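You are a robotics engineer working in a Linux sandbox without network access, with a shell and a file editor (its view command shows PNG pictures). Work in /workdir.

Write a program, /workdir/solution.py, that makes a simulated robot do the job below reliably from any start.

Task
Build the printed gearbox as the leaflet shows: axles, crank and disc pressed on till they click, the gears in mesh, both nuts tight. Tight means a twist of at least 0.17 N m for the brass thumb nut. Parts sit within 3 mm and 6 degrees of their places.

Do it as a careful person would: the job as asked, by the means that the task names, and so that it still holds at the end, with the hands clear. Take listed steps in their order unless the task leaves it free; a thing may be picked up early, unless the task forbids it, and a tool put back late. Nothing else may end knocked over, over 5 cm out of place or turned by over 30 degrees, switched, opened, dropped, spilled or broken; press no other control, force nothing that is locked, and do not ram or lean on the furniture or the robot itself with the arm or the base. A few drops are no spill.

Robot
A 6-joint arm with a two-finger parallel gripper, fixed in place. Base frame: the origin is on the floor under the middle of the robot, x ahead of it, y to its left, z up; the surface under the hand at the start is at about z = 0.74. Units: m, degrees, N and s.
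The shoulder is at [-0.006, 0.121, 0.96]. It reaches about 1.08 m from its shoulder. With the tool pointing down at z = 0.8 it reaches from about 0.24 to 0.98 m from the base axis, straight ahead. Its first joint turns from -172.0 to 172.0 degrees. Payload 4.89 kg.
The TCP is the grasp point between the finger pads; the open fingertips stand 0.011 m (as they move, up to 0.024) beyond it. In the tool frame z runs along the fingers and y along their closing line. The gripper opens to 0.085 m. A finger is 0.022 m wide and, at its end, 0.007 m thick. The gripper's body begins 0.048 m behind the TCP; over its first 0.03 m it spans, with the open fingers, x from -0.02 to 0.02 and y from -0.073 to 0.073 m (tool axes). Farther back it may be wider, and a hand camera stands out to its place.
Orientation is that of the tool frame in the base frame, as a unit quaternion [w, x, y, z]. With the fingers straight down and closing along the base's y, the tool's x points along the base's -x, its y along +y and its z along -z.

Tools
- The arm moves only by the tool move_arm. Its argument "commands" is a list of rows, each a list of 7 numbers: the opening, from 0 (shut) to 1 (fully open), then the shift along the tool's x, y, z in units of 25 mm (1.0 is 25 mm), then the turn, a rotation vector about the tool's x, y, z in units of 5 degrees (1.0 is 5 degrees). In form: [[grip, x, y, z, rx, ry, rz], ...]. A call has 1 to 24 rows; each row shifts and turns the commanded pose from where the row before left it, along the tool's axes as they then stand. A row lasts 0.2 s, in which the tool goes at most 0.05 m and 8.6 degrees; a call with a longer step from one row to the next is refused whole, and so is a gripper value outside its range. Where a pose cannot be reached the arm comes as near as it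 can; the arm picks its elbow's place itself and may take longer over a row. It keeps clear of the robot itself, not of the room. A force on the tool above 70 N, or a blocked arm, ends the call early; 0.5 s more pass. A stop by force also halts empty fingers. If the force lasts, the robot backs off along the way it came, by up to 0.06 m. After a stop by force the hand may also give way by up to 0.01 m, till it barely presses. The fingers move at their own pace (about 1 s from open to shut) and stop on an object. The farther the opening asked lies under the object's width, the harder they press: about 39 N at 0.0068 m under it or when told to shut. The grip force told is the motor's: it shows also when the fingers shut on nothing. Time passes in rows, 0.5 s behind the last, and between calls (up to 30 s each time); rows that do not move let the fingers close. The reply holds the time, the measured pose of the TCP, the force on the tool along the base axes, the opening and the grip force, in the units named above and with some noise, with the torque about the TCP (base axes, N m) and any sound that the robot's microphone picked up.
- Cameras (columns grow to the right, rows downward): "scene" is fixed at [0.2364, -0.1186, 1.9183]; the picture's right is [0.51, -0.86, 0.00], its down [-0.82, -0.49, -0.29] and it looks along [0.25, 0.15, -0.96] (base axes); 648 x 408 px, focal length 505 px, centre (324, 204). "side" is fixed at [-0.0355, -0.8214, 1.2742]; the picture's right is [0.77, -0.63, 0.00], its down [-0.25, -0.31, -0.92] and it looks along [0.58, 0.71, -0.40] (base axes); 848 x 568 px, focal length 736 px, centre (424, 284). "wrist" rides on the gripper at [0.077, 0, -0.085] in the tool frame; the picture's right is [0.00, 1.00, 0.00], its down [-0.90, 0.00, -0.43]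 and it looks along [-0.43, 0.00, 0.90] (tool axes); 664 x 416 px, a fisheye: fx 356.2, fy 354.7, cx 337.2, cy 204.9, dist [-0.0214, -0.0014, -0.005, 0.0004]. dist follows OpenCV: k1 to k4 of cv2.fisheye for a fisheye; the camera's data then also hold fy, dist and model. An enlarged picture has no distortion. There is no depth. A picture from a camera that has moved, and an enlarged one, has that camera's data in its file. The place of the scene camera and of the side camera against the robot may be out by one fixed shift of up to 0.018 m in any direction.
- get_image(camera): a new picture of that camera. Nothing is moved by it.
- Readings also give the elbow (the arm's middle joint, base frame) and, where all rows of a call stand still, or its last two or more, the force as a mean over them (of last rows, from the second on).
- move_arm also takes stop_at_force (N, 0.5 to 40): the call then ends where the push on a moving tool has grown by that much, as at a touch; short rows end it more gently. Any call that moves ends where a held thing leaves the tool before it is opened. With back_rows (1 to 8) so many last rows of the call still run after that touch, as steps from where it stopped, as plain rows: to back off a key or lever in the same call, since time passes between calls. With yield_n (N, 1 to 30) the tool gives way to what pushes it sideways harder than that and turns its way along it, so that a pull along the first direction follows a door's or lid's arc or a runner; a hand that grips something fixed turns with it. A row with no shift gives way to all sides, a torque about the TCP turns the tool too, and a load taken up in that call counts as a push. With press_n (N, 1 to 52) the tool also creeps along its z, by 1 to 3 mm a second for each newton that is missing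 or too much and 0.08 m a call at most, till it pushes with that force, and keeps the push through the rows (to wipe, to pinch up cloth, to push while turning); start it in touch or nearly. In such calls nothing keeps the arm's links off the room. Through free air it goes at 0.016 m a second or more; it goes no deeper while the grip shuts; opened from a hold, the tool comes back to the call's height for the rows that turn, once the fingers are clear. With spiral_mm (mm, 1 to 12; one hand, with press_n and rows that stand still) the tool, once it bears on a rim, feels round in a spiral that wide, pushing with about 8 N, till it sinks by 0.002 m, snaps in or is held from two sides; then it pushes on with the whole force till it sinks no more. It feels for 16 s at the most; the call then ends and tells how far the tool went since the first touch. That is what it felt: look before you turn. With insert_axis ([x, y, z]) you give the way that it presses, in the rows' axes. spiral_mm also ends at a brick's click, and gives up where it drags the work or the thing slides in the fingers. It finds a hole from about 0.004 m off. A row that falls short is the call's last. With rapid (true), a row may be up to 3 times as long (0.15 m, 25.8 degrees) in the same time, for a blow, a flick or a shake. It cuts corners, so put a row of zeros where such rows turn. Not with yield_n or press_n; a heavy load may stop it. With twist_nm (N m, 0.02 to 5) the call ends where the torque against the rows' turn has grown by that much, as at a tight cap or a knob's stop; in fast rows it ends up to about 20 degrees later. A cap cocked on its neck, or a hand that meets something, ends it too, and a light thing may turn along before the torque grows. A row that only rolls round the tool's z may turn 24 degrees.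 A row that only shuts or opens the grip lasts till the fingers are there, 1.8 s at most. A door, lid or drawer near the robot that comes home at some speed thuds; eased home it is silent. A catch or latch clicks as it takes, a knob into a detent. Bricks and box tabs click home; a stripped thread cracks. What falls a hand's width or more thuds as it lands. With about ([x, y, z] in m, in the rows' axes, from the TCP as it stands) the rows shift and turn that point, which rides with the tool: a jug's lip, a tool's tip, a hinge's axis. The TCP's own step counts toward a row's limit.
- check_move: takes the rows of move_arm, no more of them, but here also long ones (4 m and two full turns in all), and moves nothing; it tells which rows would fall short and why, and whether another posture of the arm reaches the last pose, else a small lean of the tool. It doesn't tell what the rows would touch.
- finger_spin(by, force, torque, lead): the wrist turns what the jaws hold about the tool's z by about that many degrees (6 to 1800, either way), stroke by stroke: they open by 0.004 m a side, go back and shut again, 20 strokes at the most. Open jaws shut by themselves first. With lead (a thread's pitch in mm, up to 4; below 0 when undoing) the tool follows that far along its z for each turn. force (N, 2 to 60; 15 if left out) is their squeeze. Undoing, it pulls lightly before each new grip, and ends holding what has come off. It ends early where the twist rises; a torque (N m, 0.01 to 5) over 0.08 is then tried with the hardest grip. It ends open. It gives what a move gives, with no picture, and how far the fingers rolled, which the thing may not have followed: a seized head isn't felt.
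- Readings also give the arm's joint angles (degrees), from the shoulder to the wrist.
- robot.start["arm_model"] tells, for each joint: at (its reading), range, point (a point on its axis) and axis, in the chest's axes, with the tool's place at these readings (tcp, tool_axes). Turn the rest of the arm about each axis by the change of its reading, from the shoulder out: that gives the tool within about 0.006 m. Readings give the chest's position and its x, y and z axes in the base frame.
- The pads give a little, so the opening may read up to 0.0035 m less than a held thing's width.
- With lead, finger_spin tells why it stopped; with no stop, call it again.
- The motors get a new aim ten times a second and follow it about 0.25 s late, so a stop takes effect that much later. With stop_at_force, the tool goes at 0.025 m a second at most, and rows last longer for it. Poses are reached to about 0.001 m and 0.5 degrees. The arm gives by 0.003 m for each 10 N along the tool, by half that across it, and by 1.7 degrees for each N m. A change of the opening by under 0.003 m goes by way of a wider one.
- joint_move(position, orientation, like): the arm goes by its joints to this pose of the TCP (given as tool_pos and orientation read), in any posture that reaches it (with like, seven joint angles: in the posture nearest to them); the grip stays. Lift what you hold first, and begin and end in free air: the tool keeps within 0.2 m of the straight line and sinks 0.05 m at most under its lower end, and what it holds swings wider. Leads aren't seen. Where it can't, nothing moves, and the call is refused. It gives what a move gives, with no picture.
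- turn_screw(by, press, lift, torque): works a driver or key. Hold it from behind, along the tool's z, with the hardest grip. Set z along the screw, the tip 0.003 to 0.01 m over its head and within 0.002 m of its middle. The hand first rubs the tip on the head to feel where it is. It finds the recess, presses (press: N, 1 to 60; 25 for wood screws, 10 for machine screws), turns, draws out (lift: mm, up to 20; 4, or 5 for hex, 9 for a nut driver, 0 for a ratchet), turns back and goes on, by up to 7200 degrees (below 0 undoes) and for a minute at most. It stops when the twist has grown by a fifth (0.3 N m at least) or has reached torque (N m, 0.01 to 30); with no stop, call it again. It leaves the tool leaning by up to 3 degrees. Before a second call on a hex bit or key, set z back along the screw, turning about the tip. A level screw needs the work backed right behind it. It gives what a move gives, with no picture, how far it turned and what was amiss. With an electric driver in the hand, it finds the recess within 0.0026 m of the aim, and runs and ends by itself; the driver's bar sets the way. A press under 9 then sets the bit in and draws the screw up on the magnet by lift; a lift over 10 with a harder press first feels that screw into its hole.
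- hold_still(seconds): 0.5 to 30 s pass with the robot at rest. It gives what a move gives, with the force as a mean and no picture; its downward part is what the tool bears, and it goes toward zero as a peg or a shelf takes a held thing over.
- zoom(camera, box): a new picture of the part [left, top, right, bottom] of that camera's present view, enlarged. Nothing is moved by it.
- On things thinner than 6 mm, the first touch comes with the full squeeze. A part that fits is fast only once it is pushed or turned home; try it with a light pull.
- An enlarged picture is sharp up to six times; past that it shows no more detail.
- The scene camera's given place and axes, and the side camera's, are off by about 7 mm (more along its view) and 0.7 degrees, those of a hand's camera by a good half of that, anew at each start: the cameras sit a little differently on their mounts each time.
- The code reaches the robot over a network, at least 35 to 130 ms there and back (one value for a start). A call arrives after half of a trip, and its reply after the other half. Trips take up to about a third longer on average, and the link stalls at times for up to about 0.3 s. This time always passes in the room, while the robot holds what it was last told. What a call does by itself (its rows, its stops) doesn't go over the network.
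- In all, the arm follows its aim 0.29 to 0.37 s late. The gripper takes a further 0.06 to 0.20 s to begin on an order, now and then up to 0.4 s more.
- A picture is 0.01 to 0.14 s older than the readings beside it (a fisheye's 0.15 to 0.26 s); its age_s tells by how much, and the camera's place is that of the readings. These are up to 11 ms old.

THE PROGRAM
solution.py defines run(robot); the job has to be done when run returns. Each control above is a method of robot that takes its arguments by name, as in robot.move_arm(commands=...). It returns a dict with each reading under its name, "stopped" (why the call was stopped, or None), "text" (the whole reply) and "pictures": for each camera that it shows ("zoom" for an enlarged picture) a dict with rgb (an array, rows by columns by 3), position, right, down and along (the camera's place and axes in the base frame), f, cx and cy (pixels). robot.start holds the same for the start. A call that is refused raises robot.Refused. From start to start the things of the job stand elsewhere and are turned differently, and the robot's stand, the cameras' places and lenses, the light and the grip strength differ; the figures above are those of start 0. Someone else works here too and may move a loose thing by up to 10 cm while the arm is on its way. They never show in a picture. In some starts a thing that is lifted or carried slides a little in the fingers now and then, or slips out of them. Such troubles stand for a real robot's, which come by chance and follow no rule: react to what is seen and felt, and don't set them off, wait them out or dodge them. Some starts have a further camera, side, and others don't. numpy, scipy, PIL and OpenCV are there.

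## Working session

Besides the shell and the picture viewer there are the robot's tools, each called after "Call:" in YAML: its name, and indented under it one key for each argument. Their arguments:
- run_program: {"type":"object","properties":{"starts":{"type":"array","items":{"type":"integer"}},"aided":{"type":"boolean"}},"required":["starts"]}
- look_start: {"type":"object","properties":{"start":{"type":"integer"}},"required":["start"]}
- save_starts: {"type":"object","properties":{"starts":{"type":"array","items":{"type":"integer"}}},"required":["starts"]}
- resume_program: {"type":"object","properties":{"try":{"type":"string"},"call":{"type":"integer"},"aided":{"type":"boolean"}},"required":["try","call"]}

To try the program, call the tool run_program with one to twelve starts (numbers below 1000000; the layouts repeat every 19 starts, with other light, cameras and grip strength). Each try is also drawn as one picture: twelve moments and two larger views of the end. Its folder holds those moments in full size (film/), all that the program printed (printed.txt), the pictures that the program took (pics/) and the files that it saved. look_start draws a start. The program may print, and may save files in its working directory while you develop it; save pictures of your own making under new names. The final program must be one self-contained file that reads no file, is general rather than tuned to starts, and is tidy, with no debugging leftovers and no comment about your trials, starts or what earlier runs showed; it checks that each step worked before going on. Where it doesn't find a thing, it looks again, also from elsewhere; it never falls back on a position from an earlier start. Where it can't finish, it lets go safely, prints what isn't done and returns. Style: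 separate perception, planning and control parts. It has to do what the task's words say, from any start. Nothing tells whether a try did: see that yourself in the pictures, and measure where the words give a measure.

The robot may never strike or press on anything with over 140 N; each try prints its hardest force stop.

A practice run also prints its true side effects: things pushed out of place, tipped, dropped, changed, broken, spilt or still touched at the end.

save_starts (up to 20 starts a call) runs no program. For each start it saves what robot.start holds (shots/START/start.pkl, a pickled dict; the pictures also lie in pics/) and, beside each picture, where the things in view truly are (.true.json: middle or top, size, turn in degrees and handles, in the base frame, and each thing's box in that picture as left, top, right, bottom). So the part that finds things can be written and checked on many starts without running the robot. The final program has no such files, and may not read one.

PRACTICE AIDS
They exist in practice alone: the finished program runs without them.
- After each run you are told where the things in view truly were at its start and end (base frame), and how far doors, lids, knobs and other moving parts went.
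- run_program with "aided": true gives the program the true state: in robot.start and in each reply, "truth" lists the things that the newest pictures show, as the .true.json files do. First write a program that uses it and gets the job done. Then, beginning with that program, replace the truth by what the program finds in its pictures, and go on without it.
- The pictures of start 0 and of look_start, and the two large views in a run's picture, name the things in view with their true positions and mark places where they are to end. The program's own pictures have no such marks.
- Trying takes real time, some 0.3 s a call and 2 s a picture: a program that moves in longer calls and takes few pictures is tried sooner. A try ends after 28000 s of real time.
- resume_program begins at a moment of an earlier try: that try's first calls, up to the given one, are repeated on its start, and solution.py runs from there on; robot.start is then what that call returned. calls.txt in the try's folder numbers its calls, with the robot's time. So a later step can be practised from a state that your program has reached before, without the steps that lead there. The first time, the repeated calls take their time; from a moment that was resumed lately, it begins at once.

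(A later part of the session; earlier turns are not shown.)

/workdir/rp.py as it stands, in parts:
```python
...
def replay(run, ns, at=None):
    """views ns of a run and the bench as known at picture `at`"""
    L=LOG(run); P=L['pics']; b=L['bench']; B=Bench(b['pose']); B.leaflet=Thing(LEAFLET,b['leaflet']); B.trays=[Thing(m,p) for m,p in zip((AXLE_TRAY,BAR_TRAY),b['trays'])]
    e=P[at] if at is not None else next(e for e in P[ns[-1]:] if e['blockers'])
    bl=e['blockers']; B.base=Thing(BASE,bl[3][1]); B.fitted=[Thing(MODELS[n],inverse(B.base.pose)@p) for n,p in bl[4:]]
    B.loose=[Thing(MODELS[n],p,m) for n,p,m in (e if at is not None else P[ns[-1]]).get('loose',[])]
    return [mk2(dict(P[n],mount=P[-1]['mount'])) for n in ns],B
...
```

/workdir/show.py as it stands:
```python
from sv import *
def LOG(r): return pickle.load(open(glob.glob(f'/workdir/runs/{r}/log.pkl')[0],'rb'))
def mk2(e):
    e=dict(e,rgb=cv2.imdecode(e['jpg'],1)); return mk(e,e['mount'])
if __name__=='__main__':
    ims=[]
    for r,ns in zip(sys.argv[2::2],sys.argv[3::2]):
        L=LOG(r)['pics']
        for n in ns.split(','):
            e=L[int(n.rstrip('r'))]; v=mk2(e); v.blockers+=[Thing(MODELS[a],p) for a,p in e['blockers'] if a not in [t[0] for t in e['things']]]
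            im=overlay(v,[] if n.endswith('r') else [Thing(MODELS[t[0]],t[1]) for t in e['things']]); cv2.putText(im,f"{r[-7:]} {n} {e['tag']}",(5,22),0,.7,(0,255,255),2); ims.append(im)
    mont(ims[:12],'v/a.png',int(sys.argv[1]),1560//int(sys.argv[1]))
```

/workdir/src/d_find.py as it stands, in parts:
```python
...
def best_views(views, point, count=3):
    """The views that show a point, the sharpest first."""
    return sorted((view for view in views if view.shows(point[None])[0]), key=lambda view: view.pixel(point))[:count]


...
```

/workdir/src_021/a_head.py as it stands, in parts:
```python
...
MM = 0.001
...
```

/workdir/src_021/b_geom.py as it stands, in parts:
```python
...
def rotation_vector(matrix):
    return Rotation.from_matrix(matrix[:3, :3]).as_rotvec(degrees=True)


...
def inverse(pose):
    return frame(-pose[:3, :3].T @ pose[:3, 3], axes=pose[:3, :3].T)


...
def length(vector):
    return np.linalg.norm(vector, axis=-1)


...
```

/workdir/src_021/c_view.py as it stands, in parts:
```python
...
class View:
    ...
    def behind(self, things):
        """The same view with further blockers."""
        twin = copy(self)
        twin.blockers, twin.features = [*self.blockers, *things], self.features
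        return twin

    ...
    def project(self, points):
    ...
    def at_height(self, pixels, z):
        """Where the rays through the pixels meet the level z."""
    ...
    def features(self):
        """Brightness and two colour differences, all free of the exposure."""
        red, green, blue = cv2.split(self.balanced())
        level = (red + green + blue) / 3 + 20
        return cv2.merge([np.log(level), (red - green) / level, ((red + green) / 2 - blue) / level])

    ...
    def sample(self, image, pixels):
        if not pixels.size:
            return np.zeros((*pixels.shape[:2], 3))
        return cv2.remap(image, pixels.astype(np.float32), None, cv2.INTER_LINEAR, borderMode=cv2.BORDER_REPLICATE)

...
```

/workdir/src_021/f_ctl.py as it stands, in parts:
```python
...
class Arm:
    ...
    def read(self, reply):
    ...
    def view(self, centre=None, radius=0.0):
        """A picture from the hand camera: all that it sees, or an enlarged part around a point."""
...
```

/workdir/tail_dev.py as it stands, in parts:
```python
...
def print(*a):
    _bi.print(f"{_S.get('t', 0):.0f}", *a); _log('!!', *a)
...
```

```bash
cd /workdir && cat rp.py | head -40; cat axd.py | head -50; for k in 1 5 6 79 14 11 17 78; do echo "== $k"; grep -E "pic [0-9]+ scan" runs/024_start$k/trace.txt | awk '{t=$1; n=$3; tag=$4; if (tag!=p || n!=pn+1) printf "%s:%s@%s ", tag, n, t; p=tag; pn=n} END {print ""}'; done
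```

```text
from show import *
def replay(run, ns, at=None):
    """views ns of a run and the bench as known at picture `at`"""
    L=LOG(run); P=L['pics']; b=L['bench']; B=Bench(b['pose']); B.leaflet=Thing(LEAFLET,b['leaflet']); B.trays=[Thing(m,p) for m,p in zip((AXLE_TRAY,BAR_TRAY),b['trays'])]
    e=P[at] if at is not None else next(e for e in P[ns[-1]:] if e['blockers'])
    bl=e['blockers']; B.base=Thing(BASE,bl[3][1]); B.fitted=[Thing(MODELS[n],inverse(B.base.pose)@p) for n,p in bl[4:]]
    B.loose=[Thing(MODELS[n],p,m) for n,p,m in (e if at is not None else P[ns[-1]]).get('loose',[])]
    return [mk2(dict(P[n],mount=P[-1]['mount'])) for n in ns],B
def lst(r): return '; '.join(f"{p.model.name} {(p.middle * 1000).round()} {p.match:.2f}" + (' t%d' % tilt(p.pose) if tilt(p.pose) > 5 else '') for p in r)
def kin(k): return Kinematics(pickle.load(open(f'shots/{k%19}/start.pkl','rb')))
from rp import *
import fp
def cases():
    for run,t,groups in pickle.load(open('axcases.pkl','rb')):
        P=LOG(run)['pics']; e=[e for e in P if abs(e['t']-t)<0.06 and e['things']][-1]; tr=Thing(AXLE,e['things'][0][1])
        for g in groups[-1:] if run=='020_start17' else groups:
            vs,B=replay(run,g,g[-1]); yield run+' %d'%g[0],vs,B,tr
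    run='023_start79'; B0,M=fp.setup(run)
    for ns in ([366,369,373,376,379,381,383,385,388],[406,409,411,413,415,417,419,421,423],[440,444,447,449,451,453,455,458,460],[505,507,509],[519,521,523,525],[610,612,614],[635,637,639,641],[659,661,663],[676,678,680,682]):
        B=Bench(B0.pose); B.leaflet=Thing(LEAFLET,B0.leaflet.pose); B.trays=[Thing(m,t.pose) for m,t in zip((AXLE_TRAY,BAR_TRAY),B0.trays)]; B.base=Thing(BASE,shifted(B0.base.pose,(-.0006,0,0)))
        B.loose=[Thing(MODELS[p.model.name],p.pose,p.match) for p in B0.loose if p.model.name!='axle']
        k=1 if ns[0]<500 else 2 if ns[0]<600 else 3
        B.fitted=[Thing(AXLE,frame(s.place)) for s in STEPS[:k]]; B.loose+=[Thing(AXLE,B.trays[0].pose@frame(np.array(p)*MM),.5) for p in RACK_PLACES[k+1:]]
        vs=[]
        for n in ns:
            p=glob.glob(f'/workdir/runs/{run}/pics/{n:03d}_*.png')[-1]; d=json.load(open(p[:-3]+'json')); d['rgb']=cv2.imread(p)[:,:,::-1].copy()
            v=View(d,M); v.blockers=[Thing(hand_model(85),v.stated@inverse(CAMERA_ON_TOOL))]; vs.append(v)
        yield run+' %d'%ns[0],vs,B,resting(AXLE,90,B.base.yaw+90,apply(B.base.pose,(-.0685,-.001,.022)))
def mkV(run,n,M):
    p=glob.glob(f'/workdir/runs/{run}/pics/{n:03d}_*.png')[-1]; d=json.load(open(p[:-3]+'json')); d['rgb']=cv2.imread(p)[:,:,::-1].copy()
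    v=View(d,M); v.blockers=[Thing(hand_model(85),v.stated@inverse(CAMERA_ON_TOOL))]; v.n=n; return v
def closeups():
    """(name, views, bench, point, truth)"""
    for run,t,groups in pickle.load(open('axcases.pkl','rb')):
        P=LOG(run)['pics']; e=[e for e in P if abs(e['t']-t)<0.06 and e['things']][-1]; tr=Thing(AXLE,e['things'][0][1])
        ns=[x['n'] for x in P[groups[0][0]:e['n']] if 'close_up' in x['tag']]; G=[]
        for n in ns:
            (v,),B=replay(run,[n],n); p=v.at_height((v.size-1)/2,B.table+.012); p=v.at_height((v.size-1)/2,B.support(p)[2]+.004)
            v.n=n
            if G and length(G[-1][3]-p)<.02 and len(G[-1][1])<3: G[-1][1].append(v)
            else: G.append([run,[v],B,p,tr])
        yield from G
    run='023_start79'; B0,M=fp.setup(run); G=[]
    for n in fp.nums(run,'zoom'):
        if n<326 or 477<n<505 or 571<n<605: continue
        B=Bench(B0.pose); B.leaflet=Thing(LEAFLET,B0.leaflet.pose); B.trays=[Thing(m,t.pose) for m,t in zip((AXLE_TRAY,BAR_TRAY),B0.trays)]; B.base=Thing(BASE,shifted(B0.base.pose,(-.0006,0,0)))
        B.loose=[Thing(MODELS[p.model.name],p.pose,p.match) for p in B0.loose if p.model.name!='axle']
        k=1 if n<500 else 2 if n<600 else 3
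        B.fitted=[Thing(AXLE,frame(s.place)) for s in STEPS[:k]]; B.loose+=[Thing(AXLE,B.trays[0].pose@frame(np.array(p)*MM),.5) for p in RACK_PLACES[k+1:]]
        v=mkV(run,n,M); p=v.at_height((v.size-1)/2,B.table+.012); p=v.at_height((v.size-1)/2,B.support(p)[2]+.004)
        if G and length(G[-1][3]-p)<.02 and len(G[-1][1])<3: G[-1][1].append(v)
        else: G.append([run,[v],B,p,resting(AXLE,90,B.base.yaw+90,apply(B.base.pose,(-.0685,-.001,.022)))])
    yield from G
== 1
scan<survey:0@3.9 scan<scan_around:25@152.7 scan<scan_around:52@308.1 scan<scan_around:58@379.6 scan<survey:65@465.7 scan<survey:80@590.8 scan<survey:95@717.4 scan<scan_around:119@873.3 scan<scan_around:129@988.6 scan<scan_around:142@1100.4 scan<scan_around:153@1196.8 scan<scan_around:168@1298.4 scan<scan_around:181@1369.2 
== 5
scan<survey:0@5.0 scan<scan_around:25@121.1 scan<scan_around:43@223.6 scan<scan_around:59@347.9 scan<scan_around:66@426.3 scan<survey:70@475.6 scan<survey:86@593.7 scan<survey:101@706.5 scan<scan_around:126@871.2 scan<scan_around:132@924.1 scan<scan_around:146@1015.6 scan<scan_around:164@1130.3 scan<survey:171@1215.2 scan<survey:192@1368.8 
== 6
scan<survey:0@4.4 scan<scan_around:24@128.6 scan<scan_around:42@246.4 scan<scan_around:62@372.9 scan<scan_around:81@538.0 scan<scan_around:91@611.6 scan<scan_around:107@736.4 scan<scan_around:113@773.0 scan<scan_around:122@869.0 scan<survey:129@957.5 scan<survey:144@1074.7 scan<survey:162@1214.8 scan<scan_around:188@1427.0 
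== 79
scan<survey:0@6.2 scan<scan_around:25@140.4 scan<scan_around:35@199.4 scan<scan_around:55@315.8 scan<scan_around:75@445.2 scan<scan_around:93@565.9 scan<scan_around:102@650.9 scan<survey:106@700.6 scan<survey:116@798.0 scan<survey:126@886.9 
== 14
scan<survey:0@2.0 scan<scan_around:25@120.9 scan<scan_around:43@225.2 scan<scan_around:63@334.9 scan<scan_around:68@383.2 scan<scan_around:90@526.3 scan<scan_around:96@601.4 scan<survey:104@690.2 
== 11
scan<survey:0@4.8 scan<scan_around:25@133.9 scan<scan_around:45@267.7 scan<scan_around:65@402.7 scan<scan_around:87@559.2 scan<scan_around:117@835.7 scan<scan_around:125@887.9 
== 17
scan<survey:0@3.3 scan<scan_around:25@128.5 scan<scan_around:50@280.4 scan<scan_around:68@390.4 
== 78
scan<survey:0@3.3 scan<scan_around:25@128.7 scan<scan_around:45@256.6 scan<scan_around:63@357.9 
```

```bash
cd /workdir && cat show.py | head -30; cat src/b_geom.py | sed -n 95,278p
```

```text
from sv import *
def LOG(r): return pickle.load(open(glob.glob(f'/workdir/runs/{r}/log.pkl')[0],'rb'))
def mk2(e):
    e=dict(e,rgb=cv2.imdecode(e['jpg'],1)); return mk(e,e['mount'])
if __name__=='__main__':
    ims=[]
    for r,ns in zip(sys.argv[2::2],sys.argv[3::2]):
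        L=LOG(r)['pics']
        for n in ns.split(','):
            e=L[int(n.rstrip('r'))]; v=mk2(e); v.blockers+=[Thing(MODELS[a],p) for a,p in e['blockers'] if a not in [t[0] for t in e['things']]]
            im=overlay(v,[] if n.endswith('r') else [Thing(MODELS[t[0]],t[1]) for t in e['things']]); cv2.putText(im,f"{r[-7:]} {n} {e['tag']}",(5,22),0,.7,(0,255,255),2); ims.append(im)
    mont(ims[:12],'v/a.png',int(sys.argv[1]),1560//int(sys.argv[1]))
        """A few points whose hull is about the solid."""
        rim = np.array([(1, 1), (1, -1), (-1, -1), (-1, 1)]) * self.half
        if self.round:
            rim = np.array([direction(angle)[:2] for angle in range(0, 360, 20)]) * length(self.outline()[0] - self.centre).mean()
        return np.vstack([np.column_stack([rim + self.centre, np.full(len(rim), z)]) for z in (self.low, self.high)])

    def surface(self, spacing):
        """Points that cover the walls and both faces."""
        runs = [np.linspace(-half, half, int(2 * half / spacing) + 2) for half in self.half]
        face = np.stack(np.meshgrid(*runs), -1).reshape(-1, 2)
        if self.round:
            radius = self.half[0] - self.distance(self.centre + self.half * [1, 0])
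            rim = np.array([direction(a)[:2] for a in np.linspace(0, 360, int(7 * radius / spacing) + 5, False)]) * radius
            face = np.vstack([face[length(face) < radius], rim])
        else:
            rim = face[(abs(face) == self.half).any(1)]
        levels = np.linspace(self.low, self.high, int((self.high - self.low) / spacing) + 2)
        layers = [(face if z in (self.low, self.high) else rim, z) for z in levels]
        return np.vstack([np.column_stack([layer + self.centre, np.full(len(layer), z)]) for layer, z in layers])

    def hides(self, points, eye, skin=0.3 * MM):
        """Which of the lines from the points to the eye pass through the solid."""
        start = (points - (*self.centre, (self.low + self.high) / 2)).T.copy()
        ray = (eye - points + 1e-12).T.copy()
        half = np.array([[*self.half, (self.high - self.low) / 2]]).T - skin
        first, second = (-half - start) / ray, (half - start) / ray
        enter, leave = np.minimum(first, second).max(0), np.maximum(first, second).min(0)
        if self.round:
            square = ray[0] ** 2 + ray[1] ** 2
            nearest = -(start[0] * ray[0] + start[1] * ray[1]) / square
            spread = nearest ** 2 - (start[0] ** 2 + start[1] ** 2 - half[0] ** 2) / square
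            chord = np.sqrt(np.maximum(spread, 0))
            enter, leave = np.maximum(enter, nearest - chord), np.minimum(leave, nearest + chord)
        return np.maximum(enter, 0) < np.minimum(leave, 1)


def cylinder(radius, low=0, high=0, centre=(0, 0), bevels=(0, 0)):
    return Solid((radius, radius), low, high, centre, True, bevels)


def block(half_x, half_y, low=0, high=0, centre=(0, 0)):
    return Solid((half_x, half_y), low, high, centre)


class Cog(Solid):
    """A toothed wheel of module 2 with a tooth on the x axis."""

    def __init__(self, teeth, low, high):
        super().__init__((teeth - 2.5,) * 2, low, high, round_=True, bevels=(1.5, 1.5))
        self.teeth = teeth

    def outline(self):
        root = self.half[0] / MM
        flank = [(root + 1.5, 1.45, 0.1, 1), (root + 3.3, 0.9, 0.3, 0.95)]
        tooth = np.array(flank + [(x, -y, nx, -ny) for x, y, nx, ny in flank] + [(root + 4.4, 0, 1, 0)])
        turns = [rotation(UP * 360 / self.teeth * k)[:2, :2].T for k in range(self.teeth)]
        return np.vstack([tooth[:, :2] @ t for t in turns]) * MM, np.vstack([tooth[:, 2:] @ t for t in turns])

    def distance(self, points):
        return super().distance(points) - 4.5 * MM


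@dataclass(eq=False)
class Model:
    """The shape of a thing: solids, and outlines (holes, prints) marked on their faces."""
    name: str
    colour: str
    solids: list
    marks: list = field(default_factory=list)    # (solid, height in mm, +1 on an upper face or -1 on a lower one)
    period: float = 0.0                          # the turn after which it looks the same; 0 if it is round
    tips: tuple = ()                             # how far it may have tipped when it does not stand upright

    @cached_property
    def height(self):
        return max(solid.high for solid in self.solids)

    @cached_property
    def radius(self):
        return max(length(solid.outline()[0]).max() for solid in self.solids)

    @cached_property
    def cloud(self):
        return np.vstack([solid.surface(4 * MM if solid.half.min() < 30 * MM else 10 * MM) for solid in self.solids])

    @cached_property
    def corners(self):
        return np.array([(*(solid.centre + solid.half * (x, y)), z) for solid in self.solids
                         for x, y, z in product((-1, 1), (-1, 1), (solid.low, solid.high))])

    @cached_property
    def box(self):
        low, high = self.corners.min(0) / MM, self.corners.max(0) / MM
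        return block(*(high - low)[:2] / 2, low[2], high[2], (high + low)[:2] / 2)

    def distance(self, points):
        """Distance of points from the model, negative inside it."""
        nearest = np.full(len(points), np.inf)
        for solid in self.solids:
            across, upward = solid.distance(points), np.maximum(solid.low - points[:, 2], points[:, 2] - solid.high)
            outside = np.hypot(np.maximum(across, 0), np.maximum(upward, 0))
            nearest = np.minimum(nearest, outside + np.minimum(np.maximum(across, upward), 0))
        return nearest

    @cached_property
    def rims(self):
        """All rims as rows of: point, outward normal, facing, and whether a wall starts there."""
        rims = [(s, z, facing, 1) for s in self.solids
                for z, facing in ((s.low + s.bevels[0], -1), (s.high - s.bevels[1], 1))]
        rims += [(s, z * MM, facing, 0) for s, z, facing in self.marks]
        rows = []
        for solid, z, facing, walled in rims:
            points, normals = solid.outline()
            one = np.ones((len(points), 1))
            rows.append(np.hstack([points, one * z, normals, one * 0, one * facing, one * walled]))
        return np.vstack(rows)

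    def edges(self, eye):
        """Points, tangents and weights of the edges that face an eye given in the model's frame."""
        points, normals, facing, walled = self.rims[:, :3], self.rims[:, 3:6], self.rims[:, 6], self.rims[:, 7] > 0
        face = (eye[2] - points[:, 2]) * facing > 0
        wall = (((eye - points) * normals).sum(1) > 0) & walled
        shown = face | wall
        found = [(points[shown], np.cross(UP, normals[shown]), np.where(face & wall, 0.3, 1.0)[shown])]
        for solid in self.solids:
            away = eye[:2] - solid.centre
            if solid.round and not isinstance(solid, Cog) and length(away) > 1.5 * solid.half[0]:
                spread = np.degrees(np.arccos(solid.half[0] / length(away)))
                count = int((solid.high - solid.low) * min(1.0, length(away) / abs(eye[2] - solid.high)) / (1.5 * MM))
                heights = np.linspace(solid.low, solid.high, count + 2)[1:-1]
                for side in (-spread, spread):
                    foot = np.r_[solid.centre, 0] + direction(heading(away) + side) * solid.half[0]
                    found.append((foot + heights[:, None] * UP, np.tile(UP, (count, 1)), np.ones(count)))
        return [np.concatenate(column) for column in zip(*found)]


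@dataclass(eq=False)
class Thing:
    """A model at a pose."""
    model: Model
    pose: np.ndarray
    match: float = 0.0

    @property
    def position(self):
        return self.pose[:3, 3]

    @property
    def middle(self):
        return apply(self.pose, UP * self.model.height / 2)

    @property
    def yaw(self):
        return heading(self.pose[:3, 1]) - 90

    @property
    def cloud(self):
        return apply(self.pose, self.model.cloud)

    @property
    def tip(self):
        """The nearest of the ways in which it can rest."""
        return min((0, *self.model.tips), key=lambda tip: abs(tip - tilt(self.pose)))

    @property
    def footing(self):
        return np.r_[self.cloud[:, :2].mean(0), self.cloud[:, 2].min()]

    def at(self, pose):
        return Thing(self.model, pose, self.match)

    def reversed(self):
        """The thing turned end over end."""
        return self.at(turned(self.pose, self.pose[:3, 0] * 180, self.middle))

    def distance(self, points):
        return self.model.distance(apply(inverse(self.pose), np.atleast_2d(points)))

    def hides(self, points, eye):
        back = inverse(self.pose)
        points, eye = apply(back, points), apply(back, eye)
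        hidden = self.model.box.hides(points, eye)
        if hidden.any():
            hidden[hidden] = np.any([solid.hides(points[hidden], eye) for solid in self.model.solids], axis=0)
        return hidden
```

```bash
cd /workdir && cat > chg.py <<'E'
from rp import *
def rod(c,t,y):
    return c,t,y
CASES=[('024_start1',65,(615,223,756)),('024_start1',80,(615,223,756)),('024_start5',70,(552,-233,759)),('024_start5',171,(552,-232,759)),('024_start6',129,(776,291,790)),('024_start79',106,(696,176,781)),('024_start14',104,None)]
def case(run,n):
    P=LOG(run)['pics']; ns=[e['n'] for e in P[n:n+9] if 'survey' in e['tag']]
    vs,B=replay(run,ns,ns[-1]); first,_=replay(run,[e['n'] for e in P[:9] if 'survey' in e['tag']],ns[-1]); return first,vs,B
def changes(view, earlier, level):
    pixels = np.stack(np.meshgrid(*map(np.arange, view.size)), -1)
    was = earlier.sample(earlier.features, earlier.project(view.at_height(pixels, level)))[..., 0]
    now = view.features[..., 0]
    drift = cv2.medianBlur(np.clip((now - was) * 200 + 128, 0, 255).astype(np.uint8), 31).astype(np.float32)
    now = now - (drift - 128) / 200
    k=np.ones((3,3),np.uint8)
    return np.maximum(now - cv2.dilate(was, k), cv2.erode(was, k) - now)
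if __name__=='__main__':
    out=[]
    for run,n,c in CASES:
        first,vs,B=case(run,n); row=[]
        if c is None: print(open(f'runs/{run}/trace.txt').read().split('pic 104')[0].split('TRUTH')[-1][:200]); continue
        c=np.array(c)*MM
        for v in best_views([v.behind([B.leaflet]) for v in vs],c,4):
            f=min(first,key=lambda f:length(f.eye-v.eye)); d=changes(v,f,B.table+.015); print(run,round(length(f.eye-v.eye)*1000),round(length(rotation_vector(inverse(f.pose)@v.pose))),end='; ')
            p=v.project(c); T=np.array([[2.5,0,200-2.5*p[0]],[0,2.5,120-2.5*p[1]]])
            g=cv2.cvtColor(np.clip(d*255/.25,0,255).astype(np.uint8),cv2.COLOR_GRAY2BGR)
            row.append(np.vstack([cv2.warpAffine(x,T,(400,240)) for x in (v.rgb[:,:,::-1],g)]))
        print(); out.append(np.hstack(row+[row[0]*0]*(4-len(row))))
    cv2.imwrite('v/a.png',np.vstack([out[i] for i in (0,2,4,5)]))
E
python chg.py
```

```text
024_start1 20 1; 024_start1 29 0; 024_start1 26 0; 024_start1 30 1; 
024_start1 89 60; 024_start1 94 60; 024_start1 86 60; 024_start1 88 59; 
024_start5 19 0; 024_start5 21 0; 024_start5 22 0; 024_start5 20 0; 
024_start5 20 1; 024_start5 20 0; 024_start5 20 0; 024_start5 16 1; 
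024_start6 16 1; 024_start6 22 1; 024_start6 22 0; 024_start6 61 20; 
024_start79 60 12; 024_start79 68 7; 024_start79 101 7; 024_start79 87 7; 
 [747.  37. 755.] t111 y-130.0; [686.  78. 783.] t180 y114.0; [685. 117. 783.] t180 y19.0
  508.1    pic 87 on_pin<carry_out
  508.1  base True base [685.2  97.7 739.3] yaw -89.7 tilt 0.0 m 0.75
  508
```

View /workdir/v/a.png

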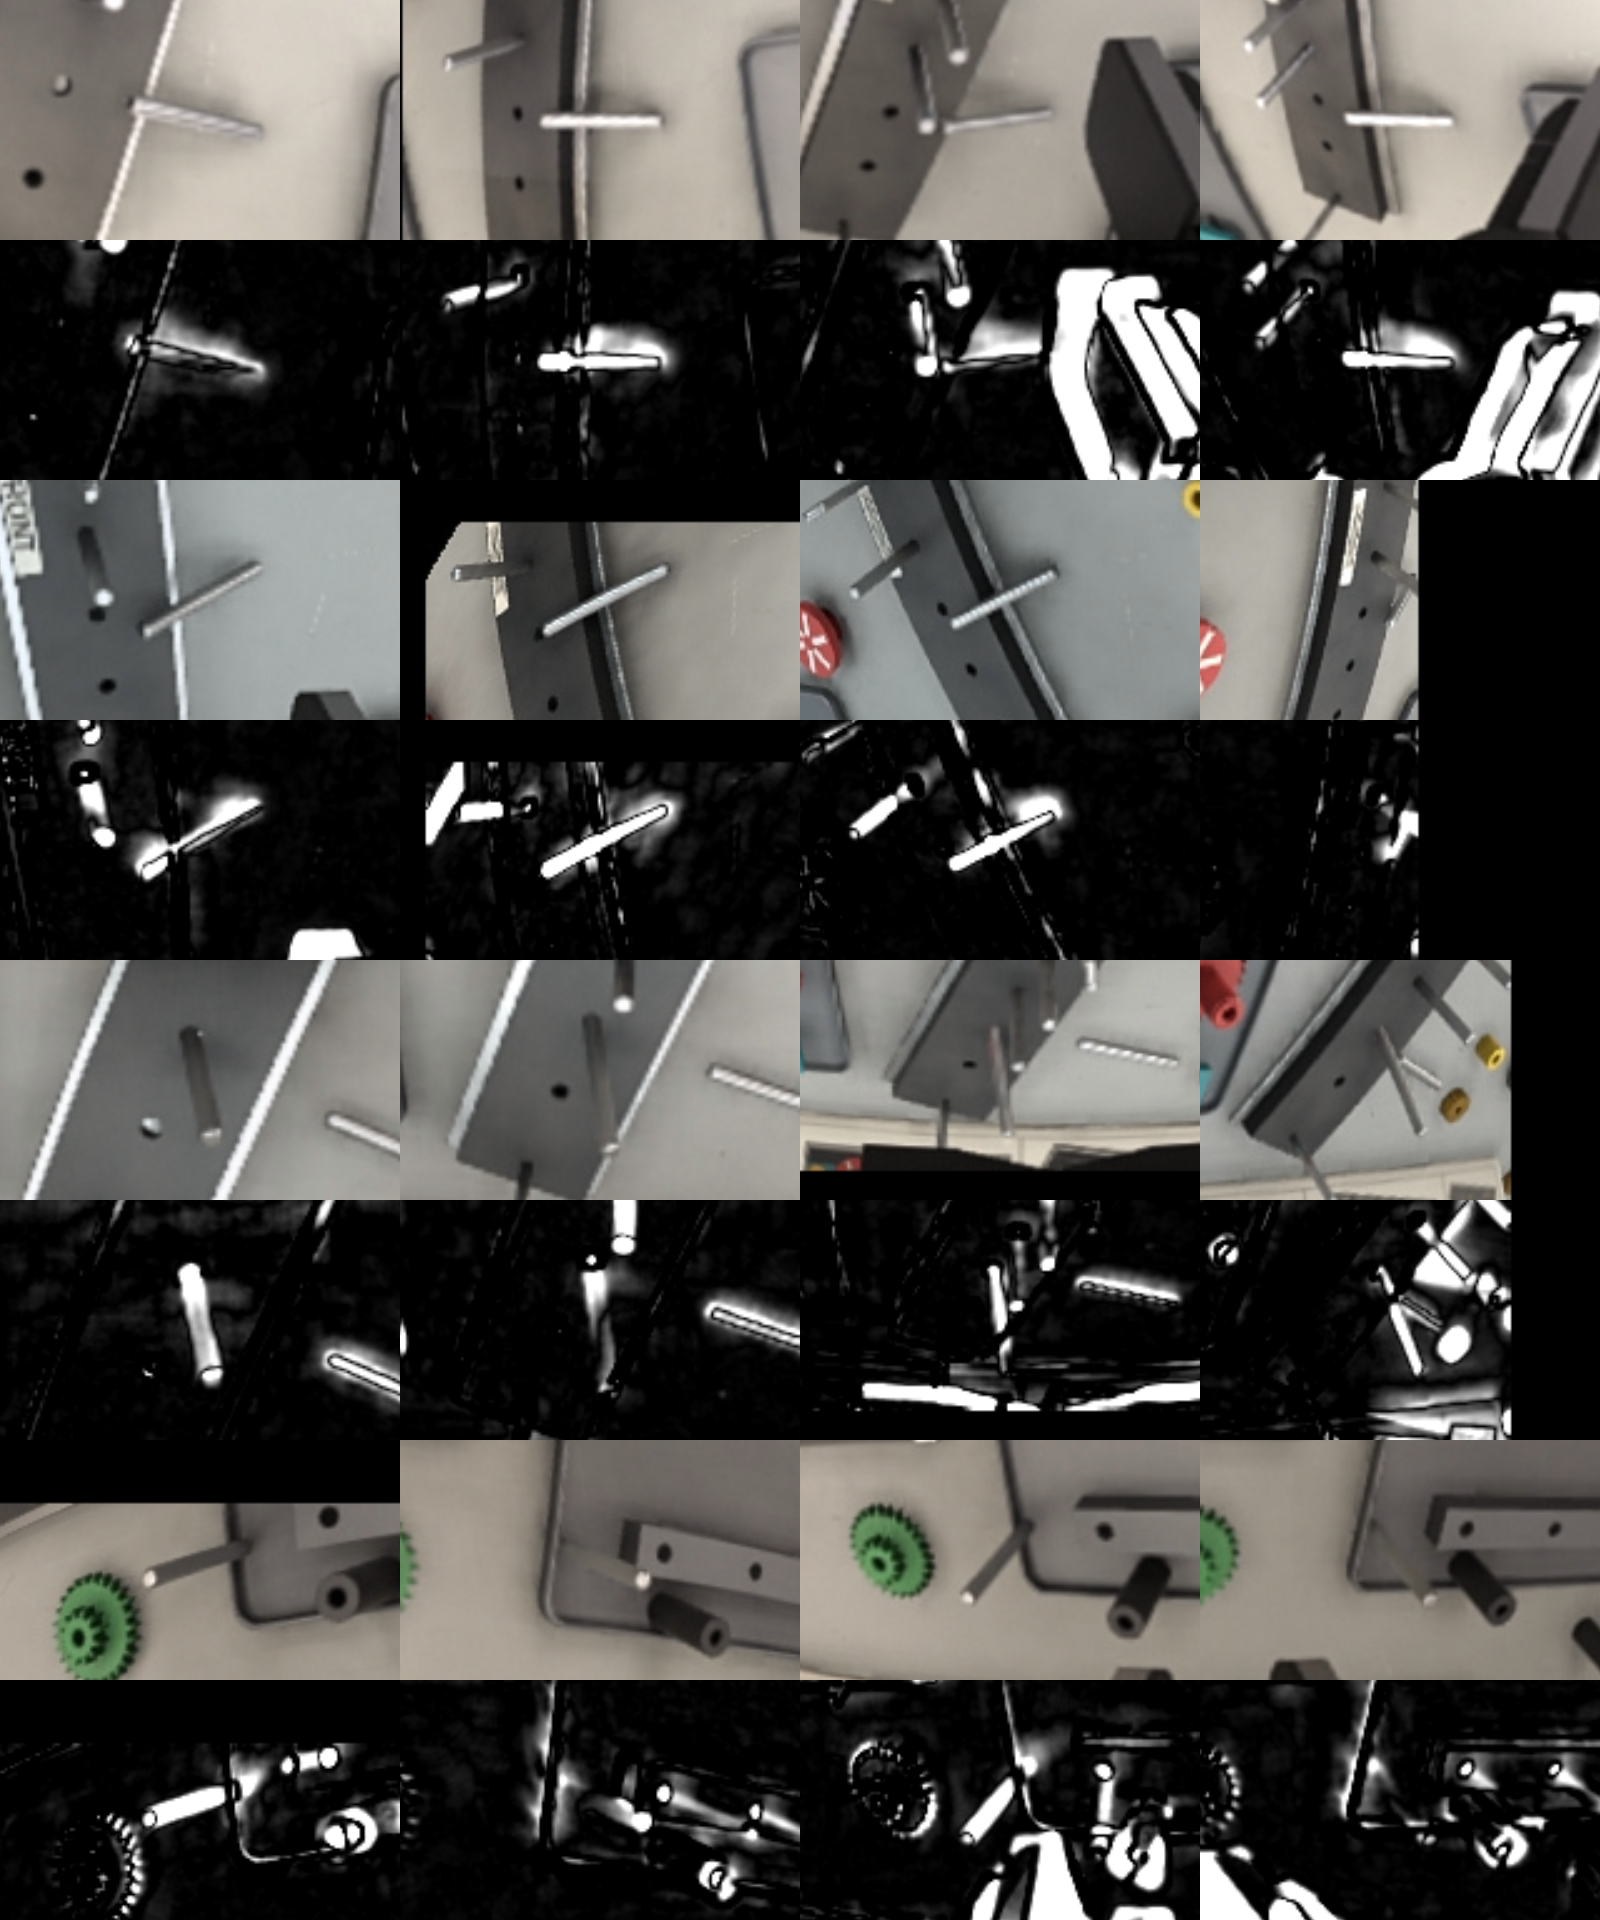

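```bash
cd /workdir && sed -n 1,94p src/b_geom.py && for k in 1 5 6 79 14 11 17 78; do echo "== $k"; grep -E " fit axle.*tilt 90| anyhow" runs/024_start$k/trace.txt | sed -E 's/ +/ /g; s/ yaw [-0-9.]+//; s/axle //' | awk '{printf "%s |", $0} END {print ""}' | cut -c1-1500; done; grep -h "set_fingers<grasp" runs/024*/trace.txt | grep -oE "gap 0.00[0-9]+" | sort | uniq -c
```

```text
# ======================================================================== geometry

def rotation(vector):
    """Matrix of a rotation vector given in degrees."""
    return cv2.Rodrigues(np.radians(np.asarray(vector, float)))[0]


def rotation_vector(matrix):
    return Rotation.from_matrix(matrix[:3, :3]).as_rotvec(degrees=True)


def frame(position=(0, 0, 0), yaw=0.0, axes=None):
    pose = np.eye(4)
    pose[:3, :3] = rotation(UP * yaw) if axes is None else axes
    pose[:3, 3] = position
    return pose


def inverse(pose):
    return frame(-pose[:3, :3].T @ pose[:3, 3], axes=pose[:3, :3].T)


def apply(pose, points):
    return np.asarray(points, float) @ pose[:3, :3].T + pose[:3, 3]


def shifted(pose, offset):
    return frame(offset) @ pose


def turned(pose, vector, centre):
    """The pose turned by a rotation vector about a point."""
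    turn = rotation(vector)
    return frame(centre - turn @ centre, axes=turn) @ pose


def heading(vector):
    return float(np.degrees(np.arctan2(vector[1], vector[0])))


def direction(yaw):
    return np.array([np.cos(np.radians(yaw)), np.sin(np.radians(yaw)), 0.0])


def wrap(angle, period=360.0):
    return (angle + period / 2) % period - period / 2


def tilt(pose):
    """Angle between the z axis of a pose and the vertical."""
    return float(np.degrees(np.arccos(np.clip(pose[2, 2], -1, 1))))


def length(vector):
    return np.linalg.norm(vector, axis=-1)


class Solid:
    """An upright prism between two heights; it is given in millimetres."""

    def __init__(self, half, low, high, centre=(0, 0), round_=False, bevels=(0, 0)):
        self.half, self.centre = np.array(half) * MM, np.array(centre) * MM
        self.low, self.high, self.round, self.bevels = low * MM, high * MM, round_, np.array(bevels) * MM

    def moved(self, offset):
        (x, y, z), (low, high) = offset / MM, np.array([self.low, self.high]) / MM
        return Solid(self.half / MM, low + z, high + z, self.centre / MM + (x, y), self.round, self.bevels / MM)

    def outline(self):
        """Points along the rim and their outward normals."""
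        if self.round:
            angle = np.linspace(0, 2 * np.pi, int(np.clip(self.half[0] * 5000, 24, 72)), False)
            normals = np.stack([np.cos(angle), np.sin(angle)], 1)
            return self.centre + normals * self.half, normals
        points, normals = [], []
        for normal in np.array([[1, 0], [0, 1], [-1, 0], [0, -1]]):
            along = normal[::-1] * self.half
            run = np.linspace(-0.88, 0.88, int(np.clip(length(along) * 700, 4, 50)))
            points.append(self.centre + normal * self.half + run[:, None] * along)
            normals.append(np.tile(normal, (len(run), 1)))
        return np.vstack(points), np.vstack(normals).astype(float)

    def distance(self, points):
        """Horizontal distance of points from the footprint, negative inside it."""
        offset = points[..., :2] - self.centre
        if self.round:
            return length(offset) - self.half[0]
        outside = abs(offset) - self.half
        return length(np.maximum(outside, 0)) + np.minimum(outside.max(-1), 0)

    @cached_property
    def shell(self):
== 1
 167.4 fit [554.1 9.8 743.4] tilt 90.0 m 0.53 | 171.7 fit [553.9 8.4 743.4] tilt 90.0 m 0.76 | 176.1 fit [553.8 10.7 743.4] tilt 90.0 m 0.50 | 180.3 fit [553.9 8.6 743.4] tilt 90.0 m 0.75 | 337.5 fit [526.4 144.4 765.4] tilt 90.0 m 0.77 | 341.0 fit [555.7 134.4 765.4] tilt 90.0 m 0.39 | 346.4 fit [567. 131.4 765.4] tilt 90.0 m 0.27 | 346.4 fit [526.3 143.9 765.4] tilt 90.0 m 0.26 | 346.4 anyhow 5s [542. 149. 768.1] tilt 88.4 m 0.34 | 431.7 fit [686. 103.4 743.4] tilt 90.0 m 0.00 | 431.7 anyhow 3s [692.6 105.7 760.6] tilt 90.2 m 0.17 | 540.5 fit [452.7 131.3 743.4] tilt 90.0 m 0.00 | 540.5 anyhow 4s [481.3 228.9 745.6] tilt 75.5 m 0.55 | 547.3 fit [532.3 156.1 765.4] tilt 90.0 m 0.50 | 550.9 fit [543.2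 150.2 765.4] tilt 90.0 m 0.45 | 556.4 fit [542.5 148.4 765.4] tilt 90.0 m 0.28 | 556.4 fit [532. 143. 765.4] tilt 90.0 m 0.22 | 556.4 anyhow 6s [463.6 166.5 756.8] tilt 79.3 m 0.40 | 663.9 anyhow 8s [582. 164.1 750.5] tilt 16.2 m 0.00 | 683.4 fit [692.7 105.9 743.4] tilt 90.0 m 0.00 | 683.4 anyhow 6s [618.1 123.8 745.8] tilt 87.7 m 0.46 | 790.1 fit [457.2 140.8 743.4] tilt 90.0 m 0.00 | 790.1 anyhow 4s [459.3 165.5 762.6] tilt 95.1 m 0.58 | 805.9 fit [459.2 165.7 765.4] tilt 90.0 m 0.38 | 805.9 anyhow 4s [483.1 231.4 742.8] tilt 81.0 m 0.61 | 908.6 fit [455.8 139.3 743.4] tilt 90.0 m 0.00 | 908.6 anyhow 4s [459.6 165.5 760.9] tilt 90.0 m 0.59 | 924.4 fit [464.6 136.2 743.4] tilt 90.0 m 0.00 | 924.4 anyhow 4s [459.5 165.3 761.9] tilt 95.7 m 0.54 | 1022.4 fit [472.6 186.5 743.4] t
== 5
 255.7 fit [ 482.1 -284.3 764.9] tilt 90.0 m 0.45 | 259.1 fit [ 481. -283.6 764.9] tilt 90.0 m 0.43 | 264.5 fit [ 481. -283.6 764.9] tilt 90.0 m 0.40 | 264.5 fit [ 480.9 -283.6 764.9] tilt 90.0 m 0.40 | 264.5 anyhow 6s [ 480.9 -283.6 764.9] tilt 90.0 m 0.40 | 282.3 fit [ 467.9 -267. 742.9] tilt 90.0 m 0.00 | 282.3 anyhow 4s [ 481.2 -284.6 766.7] tilt 89.9 m 0.41 | 319.0 fit [ 463.7 -271. 742.9] tilt 90.0 m 0.00 | 319.0 anyhow 4s [ 481.3 -284.5 767. ] tilt 90.1 m 0.42 | 373.1 fit [ 490.1 -289.5 764.9] tilt 90.0 m 0.46 | 376.6 fit [ 482.4 -284.1 764.9] tilt 90.0 m 0.37 | 382.0 fit [ 489.2 -291.1 764.9] tilt 90.0 m 0.38 | 382.0 fit [ 479.8 -284.5 764.9] tilt 90.0 m 0.40 | 382.0 anyhow 6s [ 479.8 -284.5 764.9] tilt 90.0 m 0.40 | 392.1 fit [ 524. -681.9 742.9] tilt 90.0 m 0.00 | 555.3 anyhow 7s [ 492.4 -247.3 751.7] tilt 8.0 m 0.32 | 565.6 fit [ 599.8 -585.2 742.9] tilt 90.0 m 0.00 | 663.7 anyhow 4s [ 455.7 -230.5 761.9] tilt 1.9 m 0.00 | 679.1 anyhow 3s [ 618.7 -373.8 733.4] tilt 33.9 m 0.33 |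 764.0 fit [ 477.9 -281.4 764.9] tilt 90.0 m 0.55 | 767.5 fit [ 480.9 -283.2 764.9] tilt 90.0 m 0.47 | 773.0 fit [ 502. -299.9 764.9] tilt 90.0 m 0.35 | 773.0 fit [ 480. -284.6 764.9] tilt 90.0 m 0.35 | 773.0 anyhow 7s [ 480. -284.6 764.9] tilt 90.0 m 0.35 | 791.8 anyhow 6s [ 493. -247.9 750.7] tilt 8.1 m 0.30 | 809.7 fit [ 439. -224.9 742.9] tilt 90.0 m 0.00 | 809.7 anyhow 4s [ 461.2 -190.6 750.7] tilt 81.2 m 0.61 | 894.4 fit [1168.2 -83.5 742.9] tilt 90.0 m 0.40 | 896.4 fit [1167.9 -83.2 7
== 6
 275.2 fit [734.9 275.7 764.7] tilt 90.0 m 0.82 | 278.7 fit [734.6 276.2 764.7] tilt 90.0 m 0.75 | 282.3 fit [734.8 275.8 764.7] tilt 90.0 m 0.84 | 285.8 fit [734.8 275.8 764.7] tilt 90.0 m 0.85 | 407.1 fit [660.6 196.3 764.7] tilt 90.0 m 0.42 | 410.5 fit [670.1 199.3 764.7] tilt 90.0 m 0.35 | 415.9 fit [651.1 194.2 764.7] tilt 90.0 m 0.26 | 415.9 fit [678.5 203.8 764.7] tilt 90.0 m 0.32 | 415.9 anyhow 6s [664.9 207.6 765.5] tilt 90.0 m 0.42 | 434.2 fit [654.1 195.3 764.7] tilt 90.0 m 0.23 | 434.2 anyhow 6s [655.3 201.5 758.7] tilt 87.9 m 0.51 | 571.0 fit [750.8 238.2 764.7] tilt 90.0 m 0.85 | 574.5 fit [750.8 238.2 764.7] tilt 90.0 m 0.84 | 578.1 fit [750.4 237.8 764.7] tilt 90.0 m 0.78 | 581.6 fit [751.1 238. 764.7] tilt 90.0 m 0.83 | 626.3 fit [756.1 194.8 742.7] tilt 90.0 m 0.44 | 630.6 fit [753.6 195.8 742.7] tilt 90.0 m 0.61 | 637.6 fit [754.3 196.1 742.7] tilt 90.0 m 0.79 | 642.3 fit [752.9 197.7 742.7] tilt 90.0 m 0.50 | 646.5 fit [754.1 196.2 742.7] tilt 90.0 m 0.76 | 751.3 fit [755.6 340.9 742.7] tilt 90.0 m 0.65 | 755.5 fit [758. 341.1 742.7] tilt 90.0 m 0.42 | 762.4 fit [755.4 341. 742.7] tilt 90.0 m 0.38 | 762.4 fit [756.3 340.2 742.7] tilt 90.0 m 0.45 | 762.4 anyhow 2s [757.6 341.2 743.6] tilt 89.9 m 0.73 | 808.4 fit [685.7 206. 764.7] tilt 90.0 m 0.41 | 812.0 fit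 [673.7 201.1 764.7] tilt 90.0 m 0.25 | 817.5 fit [672. 199.7 764.7] tilt 90.0 m 0.26 | 817.5 fit [663.2 194.5 764.7] tilt 90.0 m 0.21 | 817.5 anyhow 6s [655.5 201.3 758.3] tilt 87.6 m 0.54 | 835.8 fit 
== 79
 162.8 fit [639.5 11.1 765. ] tilt 90.0 m 0.69 | 166.3 fit [639.6 11.2 765. ] tilt 90.0 m 0.68 | 169.9 fit [639.5 11.1 765. ] tilt 90.0 m 0.69 | 173.4 fit [639.5 11.2 765. ] tilt 90.0 m 0.73 | 214.7 fit [635.5 9.7 765. ] tilt 90.0 m 0.57 | 218.2 fit [636.2 10.1 765. ] tilt 90.0 m 0.69 | 221.8 fit [637.5 11. 765. ] tilt 90.0 m 0.60 | 225.3 fit [636.2 10.1 765. ] tilt 90.0 m 0.67 | 603.4 fit [582.4 55.8 765. ] tilt 90.0 m 0.48 | 606.8 fit [585.1 46.6 765. ] tilt 90.0 m 0.33 | 612.4 fit [586. 44.8 765. ] tilt 90.0 m 0.13 | 630.3 fit [584. 47. 765.] tilt 90.0 m 0.51 | 633.8 fit [585.2 47. 765. ] tilt 90.0 m 0.32 | 639.3 fit [586.1 47.4 765. ] tilt 90.0 m 0.15 | 639.3 fit [575.7 46.4 765. ] tilt 90.0 m 0.21 | 639.3 anyhow 7s [575.7 46.4 765. ] tilt 90.0 m 0.21 | 764.6 fit [573.6 53.1 765. ] tilt 90.0 m 0.00 | 859.0 fit [568.5 21.4 765. ] tilt 90.0 m 0.03 |
== 14
 239.2 fit [762.4 177.9 743.3] tilt 90.0 m 0.87 | 243.4 fit [762.2 177.5 743.3] tilt 90.0 m 0.90 | 247.8 fit [762.3 177.8 743.3] tilt 90.0 m 0.89 | 252.0 fit [762.2 177.6 743.3] tilt 90.0 m 0.90 | 353.9 fit [559.7 -2.2 743.3] tilt 90.0 m 0.45 | 358.1 fit [560.2 -3.8 743.3] tilt 90.0 m 0.12 | 418.3 fit [562.6 -2.1 743.3] tilt 90.0 m 0.87 | 422.5 fit [560.3 -3.4 743.3] tilt 90.0 m 0.27 | 429.4 fit [562.6 -1.8 743.3] tilt 90.0 m 0.84 | 434.0 fit [562.7 -2. 743.3] tilt 90.0 m 0.84 | 438.2 fit [562.2 -1.3 743.3] tilt 90.0 m 0.76 | 560.7 fit [656.4 132.1 765.3] tilt 90.0 m 0.52 | 564.1 fit [658.8 129.8 765.3] tilt 90.0 m 0.29 | 569.5 fit [649.4 135. 765.3] tilt 90.0 m 0.16 | 569.5 fit [649.4 135.7 765.3] tilt 90.0 m 0.18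 | 569.5 anyhow 6s [660.3 132.7 761.3] tilt 89.7 m 0.42 | 646.8 fit [641.3 133.2 765.3] tilt 90.0 m 0.00 | 670.7 fit [656.1 131.9 765.3] tilt 90.0 m 0.51 | 674.2 fit [650.7 146.1 765.3] tilt 90.0 m 0.19 | 679.6 fit [647.1 126.5 765.3] tilt 90.0 m 0.15 | 679.6 fit [648. 109.7 765.3] tilt 90.0 m 0.16 | 679.6 anyhow 6s [655.8 135. 772.7] tilt 102.8 m 0.27 | 746.7 fit [646.4 137.9 765.3] tilt 90.0 m 0.00 | 749.7 fit [626. -41.1 743.3] tilt 90.0 m 0.25 | 754.6 fit [694.5 -18.7 743.3] tilt 90.0 m 0.00 | 766.7 anyhow 9s [685.6 78.2 759. ] tilt 4.9 m 0.03 | 810.9 fit [712. 33.7 743.3] tilt 90.0 m 0.30 | 810.9 anyhow 4s [779. 33.1 742.9] tilt 69.5 m 0.82 | 829.3 fit [710.2 33.7 743.3] tilt 90.0 m 0.32 | 829.3 anyhow 4s [779.1 33.3 742.8] tilt 69.5 m 0.82 | 974.6 fit [560.8 4
== 11
 162.3 fit [376.2 -41.1 764.5] tilt 90.0 m 0.80 | 165.9 fit [376.1 -41.1 764.5] tilt 90.0 m 0.85 | 169.5 fit [376. -41.5 764.5] tilt 90.0 m 0.80 | 173.0 fit [376.1 -41.2 764.5] tilt 90.0 m 0.87 | 299.1 fit [480. -42.1 764.5] tilt 90.0 m 0.67 | 302.7 fit [480. -42.1 764.5] tilt 90.0 m 0.68 | 306.4 fit [481.3 -41.4 764.5] tilt 90.0 m 0.48 | 309.9 fit [480.1 -42.1 764.5] tilt 90.0 m 0.71 | 435.8 fit [635.1 55.8 742.5] tilt 90.0 m 0.43 | 439.2 fit [637.5 55.2 742.5] tilt 90.0 m 0.60 | 442.6 fit [638. 55.2 742.5] tilt 90.0 m 0.54 | 442.6 fit [637.6 55.2 742.5] tilt 90.0 m 0.54 | 442.6 anyhow 2s [637.8 56.4 741.6] tilt 69.3 m 0.82 | 459.0 fit [635. 55.7 742.5] tilt 90.0 m 0.38 | 459.0 anyhow 2s [637.7 55.9 741.6] tilt 72.3 m 0.78 | 593.5 fit [ 595.4 -139.4 748.5] tilt 90.0 m 0.69 | 597.9 fit [ 593.5 -138.6 748.5] tilt 90.0 m 0.53 | 605.1 fit [ 593.1 -138.5 748.5] tilt 90.0 m 0.54 | 605.1 fit [ 593.4 -138.6 748.5] tilt 90.0 m 0.54 | 605.1 anyhow 3s [ 594.1 -138.9 742.6] tilt 82.7 m 0.69 | 623.5 fit [ 593.2 -138.8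 748.5] tilt 90.0 m 0.56 | 623.5 anyhow 3s [ 594.2 -139.2 743. ] tilt 82.7 m 0.70 | 670.3 fit [ 593.6 -138.8 748.5] tilt 90.0 m 0.53 | 670.3 anyhow 3s [ 594.3 -139.3 742.4] tilt 82.4 m 0.69 | 721.7 fit [ 593.3 -138.4 748.5] tilt 90.0 m 0.54 | 721.7 anyhow 2s [ 594.3 -138.9 742.5] tilt 82.5 m 0.68 | 873.1 fit [537.4 -28.9 764.5] tilt 90.0 m 0.59 | 876.7 fit [545.8 -27.7 764.5] tilt 90.0 m 0.73 | 880.6 fit [545.8 -29. 764.5] tilt 90.0 m 0.79 | 884.2 fit [545.7 -29. 764.5] tilt
== 17
 405.0 fit [768.5 45.7 743.5] tilt 90.0 m 0.86 | 409.4 fit [768.5 45.6 743.5] tilt 90.0 m 0.48 | 416.6 fit [768.5 45.1 743.5] tilt 90.0 m 0.49 | 416.6 fit [768.4 45. 743.5] tilt 90.0 m 0.48 | 416.6 anyhow 2s [775.3 115. 741.3] tilt 89.7 m 0.64 | 434.5 fit [768.7 45.4 743.5] tilt 90.0 m 0.48 | 434.5 anyhow 2s [769.2 45.3 741.7] tilt 89.6 m 0.64 | 597.5 fit [670.4 98.6 743.5] tilt 90.0 m 0.49 | 602.0 fit [670.2 98.7 743.5] tilt 90.0 m 0.80 | 749.5 fit [677.4 102.3 743.5] tilt 90.0 m 0.40 | 753.9 fit [677. 99.6 743.5] tilt 90.0 m 0.29 | 761.1 fit [677.8 100. 743.5] tilt 90.0 m 0.72 |
== 78
 157.2 fit [486. 53.9 765.1] tilt 90.0 m 0.90 | 160.6 fit [486.1 53.9 765.1] tilt 90.0 m 0.83 | 164.1 fit [486. 53.9 765.1] tilt 90.0 m 0.90 | 167.5 fit [486.1 54. 765.1] tilt 90.0 m 0.83 | 389.9 fit [575. 50.6 765.1] tilt 90.0 m 0.73 | 393.4 fit [575. 50.6 765.1] tilt 90.0 m 0.76 | 397.0 fit [646.9 44.9 765.1] tilt 90.0 m 0.43 | 400.4 fit [574.8 50.6 765.1] tilt 90.0 m 0.72 |
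```

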